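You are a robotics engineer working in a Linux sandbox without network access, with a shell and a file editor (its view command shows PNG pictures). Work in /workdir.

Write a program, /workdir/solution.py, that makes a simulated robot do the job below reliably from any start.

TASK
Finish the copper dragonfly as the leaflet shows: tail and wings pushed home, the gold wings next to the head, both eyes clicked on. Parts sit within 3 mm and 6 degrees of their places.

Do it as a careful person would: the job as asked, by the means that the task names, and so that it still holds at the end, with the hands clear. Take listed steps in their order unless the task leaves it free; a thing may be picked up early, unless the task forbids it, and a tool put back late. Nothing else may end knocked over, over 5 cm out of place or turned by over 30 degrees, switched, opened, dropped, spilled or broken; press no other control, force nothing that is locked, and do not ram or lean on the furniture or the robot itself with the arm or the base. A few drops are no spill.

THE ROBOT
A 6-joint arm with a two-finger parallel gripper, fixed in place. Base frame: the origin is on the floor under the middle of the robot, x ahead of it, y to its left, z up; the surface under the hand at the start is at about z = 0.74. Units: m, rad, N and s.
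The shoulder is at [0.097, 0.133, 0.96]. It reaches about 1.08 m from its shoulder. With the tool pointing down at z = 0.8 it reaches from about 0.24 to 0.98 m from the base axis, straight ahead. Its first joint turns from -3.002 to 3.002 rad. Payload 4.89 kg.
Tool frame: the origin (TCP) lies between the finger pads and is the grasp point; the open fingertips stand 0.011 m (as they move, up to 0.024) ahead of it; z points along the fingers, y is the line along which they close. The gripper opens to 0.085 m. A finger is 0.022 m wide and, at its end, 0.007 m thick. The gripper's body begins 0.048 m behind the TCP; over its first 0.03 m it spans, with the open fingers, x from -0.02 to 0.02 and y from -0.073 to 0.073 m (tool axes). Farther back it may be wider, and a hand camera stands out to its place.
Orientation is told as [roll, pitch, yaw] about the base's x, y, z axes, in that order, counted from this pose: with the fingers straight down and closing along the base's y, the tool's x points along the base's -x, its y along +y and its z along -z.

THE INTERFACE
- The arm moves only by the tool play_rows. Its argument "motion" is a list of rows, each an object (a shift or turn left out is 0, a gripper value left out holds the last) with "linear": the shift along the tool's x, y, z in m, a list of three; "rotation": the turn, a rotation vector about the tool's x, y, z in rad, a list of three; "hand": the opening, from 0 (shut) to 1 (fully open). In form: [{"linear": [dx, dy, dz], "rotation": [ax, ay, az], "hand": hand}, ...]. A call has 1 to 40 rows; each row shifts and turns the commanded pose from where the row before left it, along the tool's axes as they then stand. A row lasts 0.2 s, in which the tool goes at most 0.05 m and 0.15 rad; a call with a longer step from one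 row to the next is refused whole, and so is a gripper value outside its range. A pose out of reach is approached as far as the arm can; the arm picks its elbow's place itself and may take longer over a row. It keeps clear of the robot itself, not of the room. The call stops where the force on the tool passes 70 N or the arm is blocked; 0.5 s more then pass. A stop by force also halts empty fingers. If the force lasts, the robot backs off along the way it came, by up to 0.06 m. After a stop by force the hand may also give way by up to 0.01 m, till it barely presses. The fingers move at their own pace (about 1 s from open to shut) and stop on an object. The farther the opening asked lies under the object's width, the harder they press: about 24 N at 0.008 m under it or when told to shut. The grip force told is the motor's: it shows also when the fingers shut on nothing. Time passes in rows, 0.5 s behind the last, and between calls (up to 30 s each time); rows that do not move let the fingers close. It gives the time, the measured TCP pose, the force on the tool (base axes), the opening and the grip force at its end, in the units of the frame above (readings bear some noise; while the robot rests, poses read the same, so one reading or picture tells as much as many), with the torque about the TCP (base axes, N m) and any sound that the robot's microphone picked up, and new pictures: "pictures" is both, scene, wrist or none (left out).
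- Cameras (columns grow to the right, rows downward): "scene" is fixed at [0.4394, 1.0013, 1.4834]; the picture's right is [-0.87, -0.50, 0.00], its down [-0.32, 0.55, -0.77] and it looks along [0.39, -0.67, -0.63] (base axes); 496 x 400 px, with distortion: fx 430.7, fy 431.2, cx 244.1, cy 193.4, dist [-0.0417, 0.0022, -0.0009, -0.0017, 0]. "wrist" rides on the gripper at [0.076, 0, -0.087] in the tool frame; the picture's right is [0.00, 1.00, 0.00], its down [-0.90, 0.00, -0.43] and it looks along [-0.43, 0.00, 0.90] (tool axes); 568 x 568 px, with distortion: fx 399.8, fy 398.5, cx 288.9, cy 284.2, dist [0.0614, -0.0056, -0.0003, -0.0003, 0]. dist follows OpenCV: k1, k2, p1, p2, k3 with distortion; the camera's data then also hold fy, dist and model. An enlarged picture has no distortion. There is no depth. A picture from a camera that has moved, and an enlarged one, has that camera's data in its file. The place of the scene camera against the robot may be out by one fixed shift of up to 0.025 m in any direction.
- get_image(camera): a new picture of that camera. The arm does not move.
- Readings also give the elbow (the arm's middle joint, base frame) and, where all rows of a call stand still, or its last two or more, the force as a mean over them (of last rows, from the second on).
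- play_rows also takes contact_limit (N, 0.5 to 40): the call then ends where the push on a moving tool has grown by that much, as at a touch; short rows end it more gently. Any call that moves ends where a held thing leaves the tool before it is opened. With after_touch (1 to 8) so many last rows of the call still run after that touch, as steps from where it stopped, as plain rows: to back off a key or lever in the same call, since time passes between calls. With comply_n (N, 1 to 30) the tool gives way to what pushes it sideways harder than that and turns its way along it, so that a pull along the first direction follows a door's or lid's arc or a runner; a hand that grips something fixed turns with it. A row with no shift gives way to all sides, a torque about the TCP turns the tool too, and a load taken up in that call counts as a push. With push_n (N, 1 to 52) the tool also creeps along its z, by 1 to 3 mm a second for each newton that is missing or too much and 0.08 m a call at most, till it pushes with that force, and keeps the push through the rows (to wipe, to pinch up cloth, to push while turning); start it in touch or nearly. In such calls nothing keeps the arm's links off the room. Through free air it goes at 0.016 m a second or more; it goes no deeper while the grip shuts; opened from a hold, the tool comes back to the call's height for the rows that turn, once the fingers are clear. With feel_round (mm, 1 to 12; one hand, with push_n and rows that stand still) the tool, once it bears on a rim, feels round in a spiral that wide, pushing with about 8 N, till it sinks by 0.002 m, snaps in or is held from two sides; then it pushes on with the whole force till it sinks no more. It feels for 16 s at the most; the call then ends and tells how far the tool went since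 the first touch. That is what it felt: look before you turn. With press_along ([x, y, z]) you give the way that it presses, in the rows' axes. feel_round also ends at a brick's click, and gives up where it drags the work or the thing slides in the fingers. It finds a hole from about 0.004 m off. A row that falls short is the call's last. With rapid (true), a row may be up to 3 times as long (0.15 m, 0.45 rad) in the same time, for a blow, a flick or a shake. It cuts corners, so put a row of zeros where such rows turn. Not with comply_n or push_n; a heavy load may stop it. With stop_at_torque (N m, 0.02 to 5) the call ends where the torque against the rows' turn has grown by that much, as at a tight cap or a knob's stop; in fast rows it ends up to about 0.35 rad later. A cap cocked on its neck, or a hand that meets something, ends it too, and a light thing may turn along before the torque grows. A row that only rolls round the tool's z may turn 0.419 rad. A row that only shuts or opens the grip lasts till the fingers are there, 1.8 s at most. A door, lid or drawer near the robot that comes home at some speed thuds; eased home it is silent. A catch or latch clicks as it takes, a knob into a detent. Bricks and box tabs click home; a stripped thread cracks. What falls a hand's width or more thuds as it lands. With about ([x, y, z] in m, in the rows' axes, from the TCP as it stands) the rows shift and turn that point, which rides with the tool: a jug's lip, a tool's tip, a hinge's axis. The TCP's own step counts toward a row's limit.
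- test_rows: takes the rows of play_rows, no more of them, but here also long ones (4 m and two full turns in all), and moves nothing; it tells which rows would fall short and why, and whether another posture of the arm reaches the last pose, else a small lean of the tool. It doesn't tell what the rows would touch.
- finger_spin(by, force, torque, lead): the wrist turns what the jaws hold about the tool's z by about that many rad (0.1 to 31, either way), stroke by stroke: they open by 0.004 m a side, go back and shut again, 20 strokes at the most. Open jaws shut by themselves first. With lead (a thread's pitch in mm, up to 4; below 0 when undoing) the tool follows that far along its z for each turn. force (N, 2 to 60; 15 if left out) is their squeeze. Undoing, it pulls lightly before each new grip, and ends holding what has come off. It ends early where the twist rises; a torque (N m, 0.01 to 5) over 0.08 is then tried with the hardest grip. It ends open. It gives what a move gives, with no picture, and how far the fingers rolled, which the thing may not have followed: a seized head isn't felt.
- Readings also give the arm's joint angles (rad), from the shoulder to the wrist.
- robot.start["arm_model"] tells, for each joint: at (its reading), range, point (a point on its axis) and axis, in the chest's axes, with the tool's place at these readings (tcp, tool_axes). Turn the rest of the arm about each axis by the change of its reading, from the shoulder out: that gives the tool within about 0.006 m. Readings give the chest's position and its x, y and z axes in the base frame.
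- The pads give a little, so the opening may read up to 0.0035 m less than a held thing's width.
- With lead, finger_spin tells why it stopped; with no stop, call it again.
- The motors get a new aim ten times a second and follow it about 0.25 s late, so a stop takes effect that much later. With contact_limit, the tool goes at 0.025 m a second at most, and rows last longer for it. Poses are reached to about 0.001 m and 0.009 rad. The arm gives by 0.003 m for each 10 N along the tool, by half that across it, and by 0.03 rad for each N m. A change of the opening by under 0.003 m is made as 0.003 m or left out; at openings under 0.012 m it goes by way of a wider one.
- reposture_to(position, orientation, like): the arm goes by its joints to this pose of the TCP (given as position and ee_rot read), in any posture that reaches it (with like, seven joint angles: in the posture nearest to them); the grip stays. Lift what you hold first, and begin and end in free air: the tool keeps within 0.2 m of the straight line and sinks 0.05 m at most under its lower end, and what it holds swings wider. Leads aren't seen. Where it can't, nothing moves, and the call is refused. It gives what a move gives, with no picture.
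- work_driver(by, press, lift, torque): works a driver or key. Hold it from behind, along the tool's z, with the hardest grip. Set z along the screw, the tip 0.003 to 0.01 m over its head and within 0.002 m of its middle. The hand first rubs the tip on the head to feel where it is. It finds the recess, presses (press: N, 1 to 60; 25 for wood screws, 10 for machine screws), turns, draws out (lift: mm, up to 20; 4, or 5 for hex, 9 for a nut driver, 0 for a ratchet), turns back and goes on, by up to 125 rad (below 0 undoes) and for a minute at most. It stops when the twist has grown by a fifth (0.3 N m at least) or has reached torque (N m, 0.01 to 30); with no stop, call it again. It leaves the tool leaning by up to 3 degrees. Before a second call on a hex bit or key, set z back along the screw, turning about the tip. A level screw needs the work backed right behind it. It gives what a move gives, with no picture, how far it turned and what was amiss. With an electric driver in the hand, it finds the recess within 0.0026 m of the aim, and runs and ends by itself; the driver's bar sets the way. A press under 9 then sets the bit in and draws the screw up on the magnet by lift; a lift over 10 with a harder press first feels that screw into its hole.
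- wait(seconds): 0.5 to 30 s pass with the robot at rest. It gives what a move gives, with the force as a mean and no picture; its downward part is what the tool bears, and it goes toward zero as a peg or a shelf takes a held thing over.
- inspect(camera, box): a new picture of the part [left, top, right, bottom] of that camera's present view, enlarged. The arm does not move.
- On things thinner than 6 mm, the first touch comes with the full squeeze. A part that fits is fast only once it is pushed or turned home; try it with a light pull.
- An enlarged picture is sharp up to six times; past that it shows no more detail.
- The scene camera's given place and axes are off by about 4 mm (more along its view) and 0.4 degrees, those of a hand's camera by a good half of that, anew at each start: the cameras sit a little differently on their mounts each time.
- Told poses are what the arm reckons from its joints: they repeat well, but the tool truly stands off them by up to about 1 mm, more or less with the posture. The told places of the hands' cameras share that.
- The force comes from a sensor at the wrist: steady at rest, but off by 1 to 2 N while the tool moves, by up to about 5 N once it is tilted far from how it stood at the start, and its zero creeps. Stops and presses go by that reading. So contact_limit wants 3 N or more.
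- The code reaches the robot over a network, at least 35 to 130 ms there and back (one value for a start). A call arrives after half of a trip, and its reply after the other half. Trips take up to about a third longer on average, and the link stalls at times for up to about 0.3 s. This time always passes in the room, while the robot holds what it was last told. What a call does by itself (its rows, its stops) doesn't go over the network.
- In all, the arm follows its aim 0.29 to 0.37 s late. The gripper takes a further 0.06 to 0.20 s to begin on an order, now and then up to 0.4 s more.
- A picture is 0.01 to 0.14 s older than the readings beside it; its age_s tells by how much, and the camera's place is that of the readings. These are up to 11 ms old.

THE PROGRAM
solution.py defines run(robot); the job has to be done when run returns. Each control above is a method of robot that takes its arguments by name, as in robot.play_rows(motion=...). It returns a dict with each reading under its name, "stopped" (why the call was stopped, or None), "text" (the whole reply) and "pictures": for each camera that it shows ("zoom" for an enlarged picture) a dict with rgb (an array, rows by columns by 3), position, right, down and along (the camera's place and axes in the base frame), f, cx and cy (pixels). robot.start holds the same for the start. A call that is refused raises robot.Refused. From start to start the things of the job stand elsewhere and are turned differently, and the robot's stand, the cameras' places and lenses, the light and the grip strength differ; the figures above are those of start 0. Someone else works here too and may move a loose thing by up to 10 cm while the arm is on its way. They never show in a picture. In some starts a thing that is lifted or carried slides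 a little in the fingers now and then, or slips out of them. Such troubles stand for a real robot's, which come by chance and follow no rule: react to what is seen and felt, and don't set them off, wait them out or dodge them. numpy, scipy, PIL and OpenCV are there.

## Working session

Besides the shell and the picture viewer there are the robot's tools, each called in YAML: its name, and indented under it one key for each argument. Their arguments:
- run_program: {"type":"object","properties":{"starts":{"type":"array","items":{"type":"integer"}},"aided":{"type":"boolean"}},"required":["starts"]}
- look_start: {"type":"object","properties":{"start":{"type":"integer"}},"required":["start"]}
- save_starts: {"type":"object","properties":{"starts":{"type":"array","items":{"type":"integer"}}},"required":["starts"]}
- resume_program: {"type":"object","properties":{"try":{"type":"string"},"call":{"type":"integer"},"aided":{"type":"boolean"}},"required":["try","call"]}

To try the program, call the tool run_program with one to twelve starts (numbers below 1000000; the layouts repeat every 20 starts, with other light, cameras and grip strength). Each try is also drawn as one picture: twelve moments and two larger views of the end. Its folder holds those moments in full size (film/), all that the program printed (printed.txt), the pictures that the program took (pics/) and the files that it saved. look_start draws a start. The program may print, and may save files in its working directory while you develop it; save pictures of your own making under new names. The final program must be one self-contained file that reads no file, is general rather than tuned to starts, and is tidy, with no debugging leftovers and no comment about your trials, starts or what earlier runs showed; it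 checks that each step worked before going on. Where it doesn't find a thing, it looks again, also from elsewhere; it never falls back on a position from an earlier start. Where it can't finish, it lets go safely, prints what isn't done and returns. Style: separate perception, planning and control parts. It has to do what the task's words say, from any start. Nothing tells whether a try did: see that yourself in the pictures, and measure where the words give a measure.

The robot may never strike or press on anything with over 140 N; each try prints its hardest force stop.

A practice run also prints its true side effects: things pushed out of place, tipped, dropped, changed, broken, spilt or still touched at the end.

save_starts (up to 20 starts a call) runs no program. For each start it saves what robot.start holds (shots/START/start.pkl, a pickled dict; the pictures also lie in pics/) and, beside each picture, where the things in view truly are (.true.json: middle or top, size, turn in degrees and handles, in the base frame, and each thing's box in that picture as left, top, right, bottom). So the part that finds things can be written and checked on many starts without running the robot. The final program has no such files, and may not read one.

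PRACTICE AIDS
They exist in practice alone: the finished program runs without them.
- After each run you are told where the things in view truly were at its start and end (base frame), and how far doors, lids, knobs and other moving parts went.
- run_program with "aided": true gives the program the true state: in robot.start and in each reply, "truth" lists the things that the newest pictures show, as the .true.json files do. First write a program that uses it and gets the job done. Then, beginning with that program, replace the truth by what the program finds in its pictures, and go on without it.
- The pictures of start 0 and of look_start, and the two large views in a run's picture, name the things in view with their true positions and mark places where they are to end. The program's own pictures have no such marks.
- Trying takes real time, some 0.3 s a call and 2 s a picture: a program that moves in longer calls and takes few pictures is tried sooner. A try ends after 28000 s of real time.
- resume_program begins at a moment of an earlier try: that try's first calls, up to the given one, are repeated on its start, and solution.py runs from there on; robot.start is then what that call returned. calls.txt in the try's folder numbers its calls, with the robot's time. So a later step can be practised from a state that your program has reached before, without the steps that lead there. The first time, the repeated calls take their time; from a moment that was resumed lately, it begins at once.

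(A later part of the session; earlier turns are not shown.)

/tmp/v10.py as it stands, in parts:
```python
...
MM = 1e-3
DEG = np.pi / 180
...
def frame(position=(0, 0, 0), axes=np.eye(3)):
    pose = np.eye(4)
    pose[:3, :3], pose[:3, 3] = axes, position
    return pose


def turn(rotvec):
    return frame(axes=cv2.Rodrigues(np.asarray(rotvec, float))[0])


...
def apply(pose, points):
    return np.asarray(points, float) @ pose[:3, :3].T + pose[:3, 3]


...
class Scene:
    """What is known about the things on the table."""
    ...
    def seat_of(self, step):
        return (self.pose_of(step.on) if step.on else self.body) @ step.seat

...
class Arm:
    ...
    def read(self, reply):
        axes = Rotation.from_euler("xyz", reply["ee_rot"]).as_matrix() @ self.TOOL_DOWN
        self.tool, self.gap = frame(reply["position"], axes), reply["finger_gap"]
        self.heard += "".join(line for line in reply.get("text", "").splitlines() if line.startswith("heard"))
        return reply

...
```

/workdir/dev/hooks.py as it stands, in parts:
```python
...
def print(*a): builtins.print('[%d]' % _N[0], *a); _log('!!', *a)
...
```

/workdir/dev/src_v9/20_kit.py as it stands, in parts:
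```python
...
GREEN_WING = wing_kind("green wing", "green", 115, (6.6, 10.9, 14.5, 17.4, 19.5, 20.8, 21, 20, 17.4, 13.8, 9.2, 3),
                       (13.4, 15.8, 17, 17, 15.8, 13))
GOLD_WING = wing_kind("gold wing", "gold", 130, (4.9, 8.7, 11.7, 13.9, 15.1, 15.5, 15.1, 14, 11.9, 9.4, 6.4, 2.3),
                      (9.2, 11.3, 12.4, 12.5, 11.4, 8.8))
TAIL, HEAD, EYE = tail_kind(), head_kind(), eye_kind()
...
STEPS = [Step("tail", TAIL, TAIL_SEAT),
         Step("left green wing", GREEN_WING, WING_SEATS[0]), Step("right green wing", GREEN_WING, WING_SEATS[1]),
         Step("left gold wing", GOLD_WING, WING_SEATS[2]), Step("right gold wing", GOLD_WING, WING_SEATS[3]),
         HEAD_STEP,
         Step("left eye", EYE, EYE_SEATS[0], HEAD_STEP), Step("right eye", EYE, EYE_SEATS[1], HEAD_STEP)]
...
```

```bash
cd /workdir; cat dev/measure.py
```

```text
exec(open('/workdir/dev/off.py').read())
# rows: start, then x y z yaw for body, gold, gold, green, green, tail, head, eye, eye (mm, deg)
# 'raw' takes the rounded body pose as told; 'fit' lets it vary within its rounding to suit the head and eyes only
kinds=[GOLD_WING,GOLD_WING,GREEN_WING,GREEN_WING,TAIL,HEAD,EYE,EYE]
def errors(v,d):
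    sc=Scene(); sc.body=frame((*(v[0,:2]+d[:2])*MM,.88))@turn(Z*(v[0,3]+d[2]-90)*DEG); E=[];A=[];used=set();ax=[]
    for k,r in zip(kinds,v[1:]):
        e,st=min(((r[:3]-apply(sc.seat_of(st),k.shape.middle)/MM,st) for st in STEPS if st.kind is k),key=lambda p:np.linalg.norm(p[0])); used.add(st); E.append(np.linalg.norm(e)); ax.append(e@sc.seat_of(st)[:3,:3]@k.axis)
        if k is not EYE:
            p=180 if k is HEAD else 360; A.append(abs((r[3]-heading(sc.seat_of(st)[:3,0])/DEG+p/2)%p-p/2))
    return np.array(E),max(A),len(used),np.abs(ax).max()
for line in sys.stdin:
    v=np.array(line.replace(',',' ').split(),float); s,v=int(v[0]),v[1:].reshape(-1,4)
    raw=errors(v,np.zeros(3)); fit=min((errors(v,np.array(d)) for d in itertools.product((-.4,-.2,0,.2,.4),repeat=3)),key=lambda r:(r[0][5:]**2).sum())
    print(s,'seats',raw[2],'raw worst %.1f mm %.0f deg, along the seat %.1f | fit worst %.1f'%(raw[0].max(),raw[1],raw[3],fit[0].max()))
```

```bash
cd /workdir && wc -l src/*.py && cat src/80_job.py
```

```text
   171 src/10_geometry.py
   321 src/20_kit.py
   243 src/30_fit.py
   166 src/40_survey.py
   143 src/45_scene.py
   213 src/50_plan.py
   200 src/60_moves.py
   131 src/70_arm.py
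   209 src/75_scout.py
   285 src/80_job.py
  2082 total


class Job:
    """Works through the leaflet's steps, checking each and starting over from what it sees."""

    HOME = 1.3 * MM   # a part that stands off its seat by less is home
    ATTEMPTS = 16     # how many are made at one step; a search in vain counts as four

    def __init__(self, robot):
        self.arm, self.scene, self.troubles = Arm(robot), Scene(), (Trouble, robot.Refused)
        self.planner = Planner(Kinematics(robot.start), self.scene)
        self.scout = Scout(self.arm, self.scene, self.planner)
        self.snapped = set()
        self.doubt = Trouble("nothing is known yet")  # why the scene can't be trusted, or None

    # ---- Taking and laying down ----

    def close_on(self, part, hold, space):
        """Brings the open hand onto a part, correcting by a last look from close by, and grips it."""
        arm = self.arm
        arm.grip(hold.opening)
        arm.go(self.planner.space(), backed(hold.tool, HOVER))
        part.pose = hold.pose
        if part in self.scene.loose:
            self.scout.track_part(part, arm.look_at(apply(part.pose, part.kind.skin), 0.015))
        tool = part.pose @ inv(hold.pose) @ hold.tool
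        if space.clearance(tool, hand_spheres(hold.opening)) < -2 * MM:
            tool = frame(apply(tool, PINCH) - apply(hold.tool, PINCH)) @ hold.tool  # no room to turn the hand
        arm.settle(backed(tool, 0.022), Z * 0.02)
        arm.slide(backed(arm.aim, -0.022), 2.5 * MM, contact_limit=4)
        if distance(arm.tool, tool) > 3.5 * MM:
            raise Trouble(f"the fingers met something on the way to the {part.kind.name}")
        arm.grip(0)
        if not hold.grasp.width - 3 * MM < arm.gap < hold.opening - 4 * MM:
            arm.grip(hold.opening)
            raise Trouble(f"the fingers did not close on the {part.kind.name} as they should")
        in_hand = inv(arm.tool) @ part.pose
        if hold.grasp.squares_up:
            in_hand = about(PINCH, swing((in_hand @ hold.grasp.tool)[:3, 1], Y)) @ in_hand
        arm.held = Part(part.kind, rigid(frame(-Y * apply(in_hand @ hold.grasp.tool, PINCH)) @ in_hand))
        arm.held_width = hold.grasp.width

    def take(self, move):
        arm, part = self.arm, move.part
        self.scout.track_part(part, self.scout.part_view(apply(part.pose, part.kind.skin), 0, 1.35, 0.02))
        self.close_on(part, move.pick, self.planner.space(part))
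        self.scene.loose.remove(part)
        arm.travel(straight(arm.aim, frame(move.pick.leave) @ arm.aim, 0.005), contact_limit=8)
        self.scout.look_in_hand()
        arm.travel(self.planner.way_inward(arm.aim, arm.load), contact_limit=6)

    def let_go(self, opening):
        self.arm.release(opening)
        self.arm.travel(straight(self.arm.aim, backed(self.arm.aim, HOVER), 0.005), contact_limit=5)

    def lower(self, free_way=0.0):
        """Lowers the held part until it or the hand touches, the first stretch briskly, and lets go."""
        arm = self.arm
        floor = frame(-Z * (self.planner.space().altitude(arm.aim, hand_spheres(round(arm.gap, 3))) + 0.012)) @ arm.aim
        if not (arm.slide(frame(-Z * free_way) @ arm.aim, 0.005, contact_limit=5)
                or arm.slide(floor, MM, contact_limit=3)):
            raise Trouble(f"there is no table under the {arm.held.kind.name}")
        self.let_go(max(arm.gap + 0.012, 0.045))

    def set_down(self, hold, free_way=0.0):
        """Lowers the held part onto the table and sees how it has come to lie."""
        kind = self.arm.held.kind
        self.lower(free_way)
        if not self.scout.find_part(kind, apply(hold.pose, kind.shape.middle)):
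            raise Trouble(f"the {kind.name} did not stay where it was laid")

    def lay_down(self, hold):
        """Sets the held part down as planned, allowing for how it really sits in the fingers."""
        arm, space = self.arm, self.planner.space()

        def above():
            tool = hold.pose @ inv(arm.held.pose)
            if space.clearance(frame(Z * 8 * MM) @ tool, arm.load) <= 0:
                raise Misheld(f"the {arm.held.kind.name} has turned in the fingers")
            return frame(Z * LIFT) @ tool

        arm.go(space, above(), low=True)
        self.scout.look_in_hand()
        arm.travel(straight(arm.aim, above(), 0.005), contact_limit=5)
        self.set_down(hold, LIFT - 8 * MM)

    def put_aside(self):
        """Sets the held part down in the open, however it may hang in the fingers."""
        arm = self.arm
        hold = self.planner.resting_hold(arm.held.kind, self.present_grasp())
        arm.go(self.planner.space(), frame(Z * 0.8 * arm.held.kind.size) @ hold.tool)
        self.set_down(hold)

    # ---- Fitting ----

    def present_grasp(self):
        return Grasp(inv(self.arm.held.pose), round(self.arm.gap, 3))

    def seat_hold(self, step):
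        grasp = self.present_grasp()
        holds = seat_holds(self.planner.space(step), step.kind, self.scene.seat_of(step), [grasp])
        if not holds:
            raise Misheld(f"the {step.name} can't be fitted as it sits in the fingers")
        return holds[grasp]

    def push(self, step):
        """Pushes the held part along its seat's axis until it resists; true if it has gone in."""
        arm, scene, kind = self.arm, self.scene, step.kind
        axis = scene.seat_of(step)[:3, :3] @ kind.axis
        goal = frame(-axis * (scene.standing_off(step, arm.tool @ arm.held.pose) + 0.012)) @ arm.aim
        arm.heard = ""
        arm.slide(goal, MM, contact_limit=5 if kind.snaps else 7)
        if abs(scene.standing_off(step, arm.tool @ arm.held.pose)) > self.HOME:
            self.scout.look_in_hand(drift=axis)
        gone_in = "snap" in arm.heard or scene.engaged(step, arm.tool @ arm.held.pose)
        if gone_in and kind.snaps:
            arm.slide(goal, MM, contact_limit=15)
            if "snap" in arm.heard:
                self.snapped.add(step)
        return gone_in

    def insert(self, step):
        """Brings the held part to its seat and pushes it home."""
        arm, scene, scout, kind = self.arm, self.scene, self.scout, step.kind
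        self.snapped.discard(step)
        scout.sight_seat(step, self.seat_hold(step).tool)
        scout.look_in_hand()
        hold = self.seat_hold(step)
        symmetry = inv(scene.seat_of(step)) @ hold.pose

        def before_seat(gap, aside=(0, 0)):
            shift = kind.axis * (kind.depth + gap) + (aside[0] * Y + aside[1] * np.cross(kind.axis, Y)) * MM
            tool = scene.seat_of(step) @ symmetry @ frame(shift) @ inv(arm.held.pose)
            if self.planner.space().clearance(tool, hand_spheres(round(arm.gap, 3))) < -MM:
                raise Misheld(f"the {step.name} has turned in the fingers")
            return tool

        arm.go(self.planner.space(), before_seat(RUN_UP))
        for aside in ((0, 0), (0, 1.5), (0, -1.5), (1.5, 0), (-1.5, 0)):
            arm.travel(straight(arm.aim, before_seat(8 * MM), 0.005), contact_limit=6)
            scout.track_body(scout.look_in_hand(apply(scene.body, BODY.centres)))
            arm.settle(before_seat(4 * MM, aside), apply(arm.held.pose, kind.lead))
            lined_up, gone_in = arm.aim, False
            try:
                gone_in = self.push(step)
            finally:
                if not gone_in:
                    arm.slide(lined_up, 0.005, contact_limit=12)
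            if gone_in:
                scene.fitted[step] = inv(scene.body) @ scene.seat_of(step)
                return self.let_go(hold.opening)
        raise Misheld(f"the {step.name} does not go in")

    def push_again(self, step):
        """Takes hold of a part that stands off its seat and pushes it on."""
        part, space = Part(step.kind, self.scene.pose_of(step)), self.planner.space(step)
        holds = find_holds(space, part.kind, part.pose, np.zeros(3), part.kind.grasps)
        if not holds:
            raise Trouble(f"the {step.name} is out of the fingers' reach")
        hold = min(holds.values(), key=lambda hold: hold.cost)
        self.close_on(part, hold, space)
        try:
            self.push(step)
        finally:
            self.let_go(hold.opening)

    def press(self, step):
        """Presses on top of an eye with the shut fingers."""
        arm, space = self.arm, self.planner.space(step)
        top = apply(self.scene.pose_of(step), Z * step.kind.shape.corners[:, 2].max())
        tools = [frame(top) @ spin @ turn(Y * (np.pi + lean * DEG)) @ frame((np.sign(lean) * 0.006, 0, -fingertip(0)))
                 for lean in either_way(12, 24) for spin in spins_about(Z, 12)]
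        tool = next((tool for tool in tools if min(space.clearance(frame(Z * height) @ tool, hand_spheres(0))
                                                   for height in (-0.001, 0.03)) > 4 * MM), None)
        if tool is None:
            raise Trouble(f"the {step.name} is out of the fingers' reach")
        arm.grip(0)
        arm.go(self.planner.space(), frame(Z * 0.012) @ tool)
        if arm.slide(frame(-Z * 0.02) @ tool, MM, contact_limit=24):
            self.snapped.add(step)
        arm.travel([frame(Z * 0.025) @ tool])

    # ---- The whole job ----

    def is_done(self, step):
        return (step in self.scene.fitted and self.scene.standing_off(step, self.scene.pose_of(step)) < self.HOME
                and (step in self.snapped or not step.kind.snaps))

    def open_steps(self):
        return [step for step in STEPS if not self.is_done(step)]

    def carry(self, move, step=None):
        """Makes one leg of a part's way; a grasp that goes amiss is less welcome next time."""
        try:
            self.take(move)
            if move.stopover:
                self.lay_down(move.stopover)
            else:
                self.insert(step)
        except Trouble:
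            self.planner.failures[move.pick.grasp] += 1
            raise

    def make_way(self):
        """Moves out the small parts that the wings would make hard to reach."""
        for kind in (HEAD, EYE):
            for _ in range(4):
                move = next((move for move in self.planner.moves(kind, early=True) if move.stopover), None)
                if move is None:
                    break
                self.carry(move)

    def advance(self, step):
        if step in self.scene.fitted:
            (self.press if step.kind.snaps else self.push_again)(step)
        elif self.arm.held:
            self.insert(step)
        else:
            moves = self.planner.moves(step.kind)
            if not moves or moves[0].pick is None:
                self.scene.loose = [part for part in self.scene.loose if part.kind is not step.kind]
                raise Lost(f"the {step.name} is {'out of reach' if moves else 'not to be seen'}")
            self.carry(moves[0], step)
        if step in self.scene.fitted:
            last = step is STEPS[-1] or not self.open_steps()
            self.scout.inspect([other for other in STEPS if other in self.scene.fitted
                                and (last or other.kind.axis @ step.kind.axis > 0)])

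    def start_over(self):
        """Finds out anew how everything stands."""
        arm = self.arm
        self.rise()
        if arm.held and isinstance(self.doubt, Misheld):
            self.put_aside()
        if not arm.held:
            arm.grip(FULL_GAP)
        self.scout.take_stock()
        self.scout.inspect([step for step in STEPS if step in self.scene.fitted])
        due = [step.kind for step in self.open_steps()[:1] if step not in self.scene.fitted]
        if arm.held and arm.held.kind not in due:
            self.put_aside()
        if not arm.held and any(step.kind.racked for step in self.open_steps()):
            self.make_way()

    def rise(self):
        arm, space = self.arm, self.planner.space()
        way = space.way_up(arm.aim, arm.load, Space.SKY + 0.04, 0.003)
        arm.travel(way or straight(arm.aim, backed(arm.aim, HOVER)), contact_limit=8)

    def work(self):
        attempts = Counter()
        while self.doubt or self.open_steps():
            step = (self.open_steps() or [None])[0]
            attempts[step] += 1
            if attempts[step] > self.ATTEMPTS:
                return
            try:
                if self.doubt:
                    self.start_over()
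                    self.doubt = None
                if self.open_steps():
                    self.advance(self.open_steps()[0])
            except self.troubles as trouble:
                print(f"Looking again, as {trouble}.")
                self.doubt = trouble
                attempts[step] += 3 * isinstance(trouble, Lost)

    def finish(self):
        """Frees the hand, takes it clear and tells what is left to do."""
        for way_to_let_go in (self.put_aside, self.lower):
            if self.arm.held:
                with suppress(*self.troubles):
                    way_to_let_go()
        with suppress(*self.troubles):
            self.rise()
        left = [step.name for step in self.open_steps()]
        print("Not done: " + ", ".join(left) + "." if left else "The dragonfly is finished.")


def run(robot):
    job = Job(robot)
    try:
        job.work()
    finally:
        job.finish()
```

```bash
cd /workdir && cat src/70_*.py
```

```text
# ======================================================================================
# Control
# ======================================================================================

class Arm:
    """The robot's calls, in terms of poses in the base frame."""

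    TOOL_DOWN = np.diag([-1.0, 1.0, -1.0])

    def __init__(self, robot):
        self.robot = robot
        self.held = None  # the part in the hand, its pose in the tool's frame
        self.held_width = 0.0
        self.heard = ""
        self.read(robot.start)
        self.aim = self.tool
        self.lens = robot.start["pictures"]["wrist"]
        self.mount = inv(self.tool) @ camera_pose(self.lens)
        self.mount_error, self.camera_shift = np.eye(4), np.eye(4)

    @property
    def load(self):
        hand = hand_spheres(round(self.gap, 3))
        if self.held is None:
            return hand
        skin = apply(self.held.pose, self.held.kind.skin)
        return np.vstack([hand, np.c_[skin, np.zeros(len(skin))]])

    @property
    def in_hand(self):
        """The shapes that ride in front of the camera, with their poses in the tool's frame."""
        return [(finger_shape(self.gap), np.eye(4))] + ([(self.held.kind.shape, self.held.pose)] if self.held else [])

    def read(self, reply):
        axes = Rotation.from_euler("xyz", reply["ee_rot"]).as_matrix() @ self.TOOL_DOWN
        self.tool, self.gap = frame(reply["position"], axes), reply["finger_gap"]
        self.heard += "".join(line for line in reply.get("text", "").splitlines() if line.startswith("heard"))
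        return reply

    def play(self, rows, poses, **options):
        """Plays rows that lead through the poses, keeping track of the pose that the robot aims at."""
        gap = self.gap
        stopped = self.read(self.robot.play_rows(motion=rows, **options))["stopped"] or ""
        self.aim = poses[-1]
        if "row's line" in stopped:
            line = [pose for a, b in zip(poses, poses[1:]) for pose in straight(a, b, 0.3 * MM, 0.003)]
            self.aim = min(line, key=lambda pose: np.linalg.norm((pose - self.tool) * (0.03, 0.03, 0.03, 1)))
        elif stopped:
            self.aim = self.tool
        if self.held and ("left the tool" in stopped or self.gap < min(3 * MM, gap - 3 * MM)):
            name = self.held.kind.name
            if self.read(self.robot.wait(seconds=1.5))["finger_gap"] > 3 * MM:
                raise Misheld(f"the {name} has all but slipped out of the fingers")
            self.held = None
            raise Trouble(f"the {name} slipped out of the fingers")
        return bool(stopped)

    def follow(self, path, **options):
        """Takes the tool through the poses; true if the robot stopped on the way."""
        poses, rows = [self.aim], []
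        for goal in path:
            for pose in straight(poses[-1], goal, 0.048, 0.145):
                step = inv(poses[-1]) @ pose
                row = np.r_[step[:3, 3], rotvec_of(step)].round(4)  # the robot takes no finer rows
                if np.abs(row).max() > 1.5e-4:
                    rows.append({"linear": row[:3].tolist(), "rotation": row[3:].tolist()})
                    poses.append(rigid(poses[-1] @ twist(row)))
        return any(self.play(rows[k:k + 40], poses[k:k + 41], **options) for k in range(0, len(rows), 40))

    def travel(self, path, **options):
        """Follows a path through free air."""
        stopped, miss = self.follow(path, **options), distance(self.aim, self.tool)
        if not stopped and (miss > 2 * MM or np.linalg.norm(rotvec_of(inv(self.aim) @ self.tool)) > 0.015):
            self.aim = self.tool
        if stopped or miss > 0.01:
            raise Trouble("a move was cut short")

    def go(self, space, goal, low=False):
        """Goes to the goal, feeling its way wherever it is not over everything."""
        up, onward = space.route(self.aim, goal, self.load, low)
        high = list(itertools.takewhile(lambda pose: space.altitude(pose, self.load) > Space.SKY, onward))
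        self.travel(up + high)
        self.travel(onward[len(high):], contact_limit=6)

    def slide(self, goal, stride=0.015, **options):
        return self.follow(straight(self.aim, goal, stride), **options)

    def settle(self, goal, point):
        """In free air, goes to the goal and nudges the given point of the tool right onto its place."""
        self.travel(straight(self.aim, goal, 0.005), contact_limit=6)
        for _ in range(3):
            miss = apply(goal, point) - apply(self.tool, point)
            if np.linalg.norm(miss) < 0.5 * MM:
                break
            self.follow([frame(0.7 * miss) @ self.aim])

    def grip(self, gap):
        self.play([{"hand": float(np.clip(gap / FULL_GAP, 0, 1))}], [self.aim] * 2)

    def release(self, opening):
        self.held = None
        self.grip(opening)

    def adjust_camera(self, mount_error, views):
        """Allows for the error in the mounting, and for a fixed shift between the told places of camera and tool."""
        cameras = [view.camera @ mount_error for view in views]
        terms = np.vstack([np.c_[view.tool[:3, :3], -np.eye(3)] for view in views])
        offsets = np.concatenate([(camera - view.tool)[:3, 3] for camera, view in zip(cameras, views)])
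        self.mount_error, self.camera_shift = mount_error, frame(np.linalg.lstsq(terms, offsets, rcond=None)[0][3:])
        self.mount = inv(views[0].tool) @ self.camera_shift @ cameras[0]

    def view(self, picture):
        return View(picture, self.camera_shift @ camera_pose(picture) @ self.mount_error, self.tool, self.in_hand)

    def look(self):
        return self.view(self.robot.get_image(camera="wrist")["pictures"]["wrist"])

    def look_at(self, points, margin):
        """An enlarged view of the points and a margin around them."""
        seen = apply(inv(self.tool @ self.mount), np.atleast_2d(points))
        depth = np.maximum(seen[:, 2:], 0.03)
        pixels = seen[:, :2] / depth * self.lens["f"] + (self.lens["cx"], self.lens["cy"])
        width = min(self.lens["rgb"].shape[:2])
        pad = margin / depth * self.lens["f"]
        low, high = np.clip([(pixels - pad).min(0), (pixels + pad).max(0)], 0, width)
        side = int(np.clip((high - low).max(), width / 6, width))
        left, top = map(int, np.clip((low + high - side) / 2, 0, width - side))
        reply = self.robot.inspect(camera="wrist", box=[left, top, left + side, top + side])
        return self.view(reply["pictures"]["zoom"])
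```

```bash
cd /workdir && cat src/*.py > solution.py && python -c "import solution" && rm -rf __pycache__; awk 'length>120' solution.py; cp solution.py dev/final_v10.py; cp -r src dev/src_v10; md5sum solution.py
```

```text
9a46ad96fdfc81f5cbfbe10024697b56  solution.py
```

run_program:
  starts: [84,104,94,96]

```text
start 84: the program ran to its end; ended at 572 s after 291 calls; force stops 0; side effects: none; picture: runs/037_start84/film.png
truly, at the start (base frame, m): dragonfly body middle [0.756, -0.017, 0.817], turned -107.0 degrees; narrow gold wing middle [0.522, 0.256, 0.774], turned 93.0 degrees; narrow gold wing middle [0.651, -0.217, 0.774], turned -96.0 degrees; broad green wing middle [0.607, 0.252, 0.774], turned 93.0 degrees; broad green wing middle [0.736, -0.219, 0.774], turned -96.0 degrees; jointed tail middle [0.821, -0.23, 0.774], turned -96.0 degrees; dragonfly head middle [0.701, 0.235, 0.772], turned -78.0 degrees; bead eye middle [0.624, -0.066, 0.748], turned 16.0 degrees; bead eye middle [0.569, -0.068, 0.748], turned 30.0 degrees; tail board middle [0.734, -0.221, 0.757], turned -96.0 degrees
truly, at the end (base frame, m): dragonfly body middle [0.756, -0.017, 0.817], turned -107.0 degrees; narrow gold wing middle [0.754, 0.071, 0.905], turned 84.0 degrees; narrow gold wing middle [0.706, -0.089, 0.905], turned -118.0 degrees; broad green wing middle [0.806, 0.047, 0.903], turned 58.0 degrees; broad green wing middle [0.762, -0.098, 0.903], turned -92.0 degrees; jointed tail middle [0.85, -0.045, 0.899], turned -16.0 degrees; dragonfly head middle [0.712, -0.003, 0.887], turned -107.0 degrees; bead eye middle [0.708, -0.016, 0.904], turned 163.0 degrees; bead eye middle [0.716, 0.009, 0.904], turned 109.0 degrees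; tail board middle [0.734, -0.221, 0.757], turned -96.0 degrees; head board middle [0.605, 0.255, 0.756], turned -87.0 degrees; dragonfly leaflet middle [0.895, 0.345, 0.873], turned -88.0 degrees
The dragonfly is finished.

start 104: the program ran to its end; ended at 548 s after 277 calls; force stops 0; side effects: none; picture: runs/037_start104/film.png
truly, at the start (base frame, m): dragonfly body middle [0.756, -0.017, 0.817], turned -107.0 degrees; narrow gold wing middle [0.522, 0.256, 0.774], turned 93.0 degrees; narrow gold wing middle [0.651, -0.217, 0.774], turned -96.0 degrees; broad green wing middle [0.607, 0.252, 0.774], turned 93.0 degrees; broad green wing middle [0.736, -0.219, 0.774], turned -96.0 degrees; jointed tail middle [0.821, -0.23, 0.774], turned -96.0 degrees; dragonfly head middle [0.701, 0.235, 0.772], turned -78.0 degrees; bead eye middle [0.624, -0.066, 0.748], turned 16.0 degrees; bead eye middle [0.569, -0.068, 0.748], turned 30.0 degrees; tail board middle [0.734, -0.221, 0.757], turned -96.0 degrees
truly, at the end (base frame, m): dragonfly body middle [0.756, -0.017, 0.817], turned -107.0 degrees; narrow gold wing middle [0.755, 0.071, 0.905], turned 84.0 degrees; narrow gold wing middle [0.705, -0.089, 0.905], turned -118.0 degrees; broad green wing middle [0.806, 0.047, 0.903], turned 58.0 degrees; broad green wing middle [0.762, -0.098, 0.903], turned -92.0 degrees; jointed tail middle [0.849, -0.045, 0.899], turned -17.0 degrees; dragonfly head middle [0.712, -0.004, 0.887], turned -106.0 degrees; bead eye middle [0.708, -0.016, 0.904], turned 157.0 degrees; bead eye middle [0.715, 0.009, 0.904], turned -74.0 degrees; tail board middle [0.734, -0.221, 0.757], turned -96.0 degrees; head board middle [0.605, 0.255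, 0.756], turned -87.0 degrees; dragonfly leaflet middle [0.895, 0.345, 0.873], turned -88.0 degrees
The dragonfly is finished.

start 94: the program ran to its end; ended at 661 s after 313 calls; force stops 0; side effects: none; picture: runs/037_start94/film.png
truly, at the start (base frame, m): dragonfly body middle [0.781, 0.137, 0.817], turned 14.0 degrees; narrow gold wing middle [0.608, 0.391, 0.774], turned 104.0 degrees; narrow gold wing middle [0.584, -0.134, 0.774], turned -75.0 degrees; broad green wing middle [0.692, 0.404, 0.774], turned 104.0 degrees; broad green wing middle [0.665, -0.105, 0.774], turned -75.0 degrees; jointed tail middle [0.748, -0.086, 0.774], turned -75.0 degrees; dragonfly head middle [0.754, 0.313, 0.754], turned 42.0 degrees; bead eye middle [0.644, 0.112, 0.748], turned -146.0 degrees; bead eye middle [0.561, 0.25, 0.748], turned 168.0 degrees; tail board middle [0.663, -0.108, 0.757], turned -75.0 degrees
truly, at the end (base frame, m): dragonfly body middle [0.781, 0.137, 0.817], turned 14.0 degrees; narrow gold wing middle [0.869, 0.131, 0.905], turned 3.0 degrees; narrow gold wing middle [0.706, 0.09, 0.905], turned -155.0 degrees; broad green wing middle [0.7, 0.147, 0.903], turned 179.0 degrees; broad green wing middle [0.847, 0.184, 0.903], turned 29.0 degrees; jointed tail middle [0.756, 0.231, 0.899], turned 105.0 degrees; dragonfly head middle [0.792, 0.092, 0.887], turned -166.0 degrees; bead eye middle [0.805, 0.095, 0.904], turned -147.0 degrees; bead eye middle [0.779, 0.089, 0.904], turned -138.0 degrees; tail board middle [0.663, -0.108, 0.757], turned -75.0 degrees; head board middle [0.689, 0.406, 0.756], turned -76.0 degrees
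The dragonfly is finished.

start 96: the program ran to its end; ended at 634 s after 302 calls; force stops 0; side effects: none; picture: runs/037_start96/film.png
truly, at the start (base frame, m): dragonfly body middle [0.633, 0.311, 0.817], turned 87.0 degrees; narrow gold wing middle [0.589, 0.517, 0.774], turned 106.0 degrees; narrow gold wing middle [0.57, -0.057, 0.774], turned -94.0 degrees; broad green wing middle [0.673, 0.533, 0.774], turned 106.0 degrees; broad green wing middle [0.655, -0.056, 0.774], turned -94.0 degrees; jointed tail middle [0.739, -0.065, 0.774], turned -94.0 degrees; dragonfly head middle [0.787, 0.353, 0.754], turned 38.0 degrees; bead eye middle [0.488, 0.227, 0.748], turned 16.0 degrees; bead eye middle [0.624, 0.106, 0.748], turned 15.0 degrees; tail board middle [0.652, -0.059, 0.757], turned -94.0 degrees
truly, at the end (base frame, m): dragonfly body middle [0.634, 0.311, 0.817], turned 87.0 degrees; narrow gold wing middle [0.656, 0.226, 0.905], turned -82.0 degrees; narrow gold wing middle [0.664, 0.394, 0.905], turned 76.0 degrees; broad green wing middle [0.607, 0.389, 0.903], turned 102.0 degrees; broad green wing middle [0.6, 0.237, 0.903], turned -108.0 degrees; jointed tail middle [0.536, 0.316, 0.899], turned 178.0 degrees; dragonfly head middle [0.68, 0.309, 0.887], turned 88.0 degrees; bead eye middle [0.679, 0.295, 0.904], turned 157.0 degrees; bead eye middle [0.68, 0.322, 0.904], turned 77.0 degrees; head board middle [0.67, 0.535, 0.756], turned -74.0 degrees; dragonfly leaflet middle [0.979, 0.542, 0.873], turned -78.0 degrees; tail board middle [0.652, -0.059, 0.757], turned -94.0 degrees
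The dragonfly is finished.
```

View /workdir/runs/037_start94/film.png

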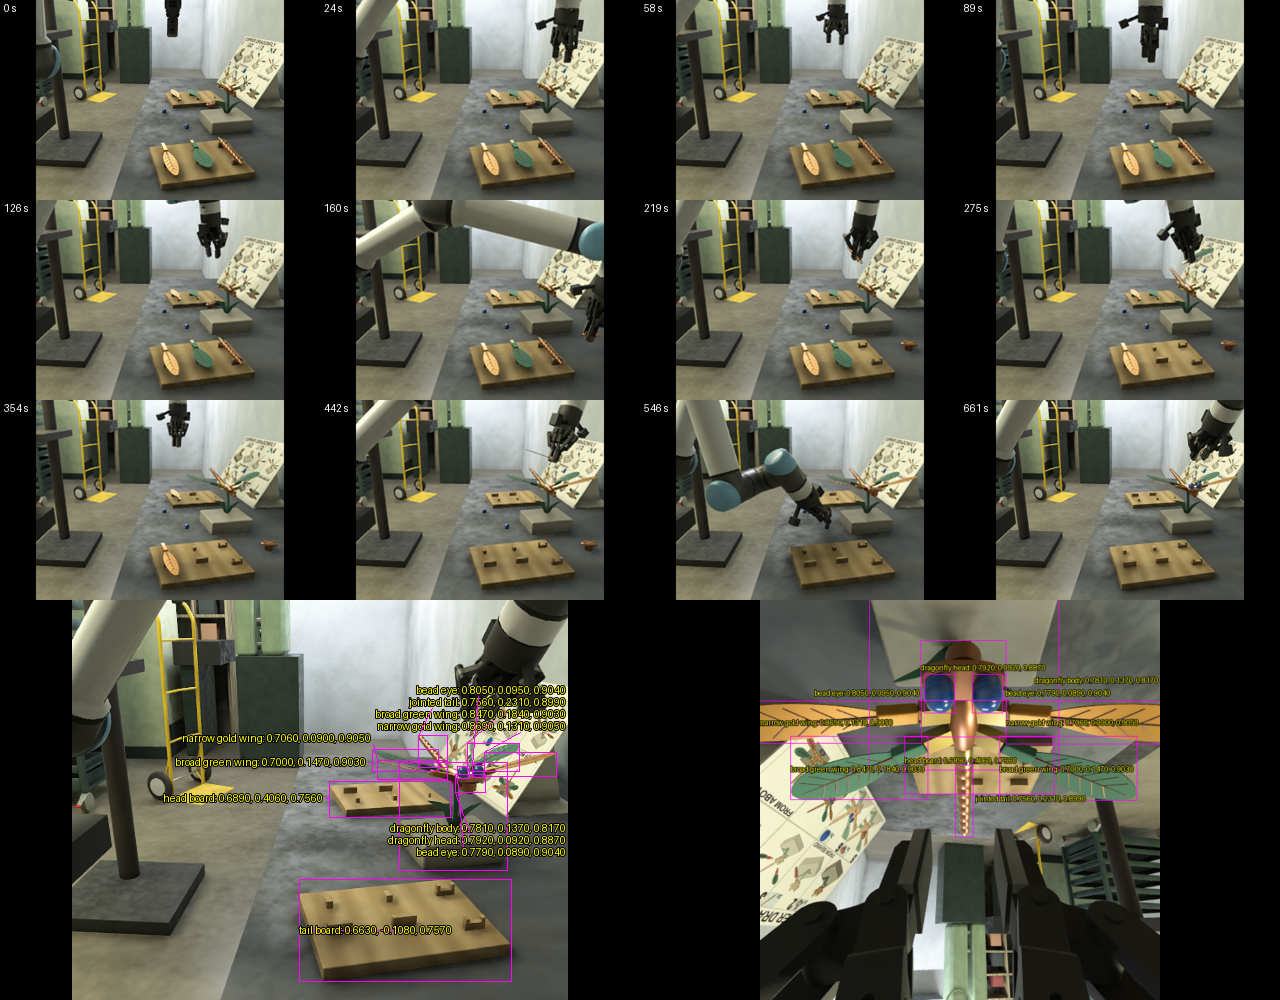

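```bash
cd /workdir; cat runs/037_*/printed.txt; python dev/measure.py <<E
84 756 -17 817 -107 754 71 905 84 706 -89 905 -118 806 47 903 58 762 -98 903 -92 850 -45 899 -16 712 -3 887 -107 708 -16 904 0 716 9 904 0
104 756 -17 817 -107 755 71 905 84 705 -89 905 -118 806 47 903 58 762 -98 903 -92 849 -45 899 -17 712 -4 887 -106 708 -16 904 0 715 9 904 0
94 781 137 817 14 869 131 905 3 706 90 905 -155 700 147 903 179 847 184 903 29 756 231 899 105 792 92 887 -166 805 95 904 0 779 89 904 0
96 634 311 817 87 656 226 905 -82 664 394 905 76 607 389 903 102 600 237 903 -108 536 316 899 178 680 309 887 88 679 295 904 0 680 322 904 0
E
```

```text
The dragonfly is finished.
The dragonfly is finished.
The dragonfly is finished.
The dragonfly is finished.
84 seats 8 raw worst 2.6 mm 1 deg, along the seat 0.5 | fit worst 2.7
104 seats 8 raw worst 2.5 mm 1 deg, along the seat 0.5 | fit worst 2.6
94 seats 8 raw worst 2.7 mm 1 deg, along the seat 0.5 | fit worst 3.3
96 seats 8 raw worst 2.7 mm 1 deg, along the seat 1.0 | fit worst 2.6
```

```bash
cd /workdir && cat > dev/measure2.py <<'E'
exec(open('/workdir/dev/off.py').read())
kinds=[GOLD_WING,GOLD_WING,GREEN_WING,GREEN_WING,TAIL,HEAD,EYE,EYE]
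np.set_printoptions(precision=1,suppress=True,linewidth=200)
acc={}
for line in sys.stdin:
    v=np.array(line.replace(',',' ').split(),float); s,v=int(v[0]),v[1:].reshape(-1,4)
    sc=Scene(); sc.body=frame((*(v[0,:2])*MM,.88))@turn(Z*(v[0,3]-90)*DEG)
    for k,r in zip(kinds,v[1:]):
        e,st=min(((r[:3]-apply(sc.seat_of(st),k.shape.middle)/MM,st) for st in STEPS if st.kind is k),key=lambda p:np.linalg.norm(p[0]))
        acc.setdefault(k.name,[]).append(e@sc.seat_of(st)[:3,:3])
for n,a in acc.items():
    a=np.array(a); print(n,'mean',a.mean(0),'sd',a.std(0),'max',np.abs(a).max(0),'norm max %.1f'%np.linalg.norm(a,axis=1).max())
for k in (TAIL,GOLD_WING,GREEN_WING): print(k.name,k.shape.middle/MM,k.axis,k.depth/MM)
E
cat > dev/ends_v10.txt <<E
84 756 -17 817 -107 754 71 905 84 706 -89 905 -118 806 47 903 58 762 -98 903 -92 850 -45 899 -16 712 -3 887 -107 708 -16 904 0 716 9 904 0
104 756 -17 817 -107 755 71 905 84 705 -89 905 -118 806 47 903 58 762 -98 903 -92 849 -45 899 -17 712 -4 887 -106 708 -16 904 0 715 9 904 0
94 781 137 817 14 869 131 905 3 706 90 905 -155 700 147 903 179 847 184 903 29 756 231 899 105 792 92 887 -166 805 95 904 0 779 89 904 0
96 634 311 817 87 656 226 905 -82 664 394 905 76 607 389 903 102 600 237 903 -108 536 316 899 178 680 309 887 88 679 295 904 0 680 322 904 0
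E
python dev/measure2.py < dev/ends_v10.txt; grep -n "STEPS\|seat\|TAIL" src/20_kit.py | head -40
```

```text
gold wing mean [-0.   0.1 -2.2] sd [0.2 0.7 0.1] max [0.4 1.2 2.3] norm max 2.6
green wing mean [ 0.   0.2 -1.9] sd [0.4 0.5 0.1] max [1.  1.2 2.2] norm max 2.7
tail mean [ 0.1  0.7 -2.3] sd [0.4 0.5 0.1] max [0.6 1.5 2.5] norm max 2.7
head mean [ 0.  -0.1 -0.5] sd [0.4 0.2 0. ] max [0.5 0.3 0.5] norm max 0.7
eye mean [-0.1 -0.1 -0.2] sd [0.4 0.4 0. ] max [0.6 0.8 0.2] norm max 1.1
tail [49.6  0.   0. ] [1. 0. 0.] 20.0
gold wing [55.  0.  0.] [1. 0. 0.] 20.0
green wing [47.5  0.   0. ] [1. 0. 0.] 20.0
23:TAIL_SEAT = socket(-49.2, 0, 7.55, 180, 16)
32:    apply(TAIL_SEAT, lathe([(-22, 7.75), (-0.5, 7.75), (0, 7.25)], 0, 36) * MM) / MM,
41:    apply(TAIL_SEAT, box((-22, 0), 15.5, 15.5) * MM) / MM,
179:    axis: np.ndarray   # the way it comes off its seat
180:    depth: float       # how far it travels from first meeting its seat until it is home
181:    play: tuple        # by how many degrees it can rock on its seat, about each axis
190:        """The point that meets the seat first."""
295:TAIL, HEAD, EYE = tail_kind(), head_kind(), eye_kind()
302:    seat: np.ndarray   # in the frame of the part that it goes on
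307:STEPS = [Step("tail", TAIL, TAIL_SEAT),
```

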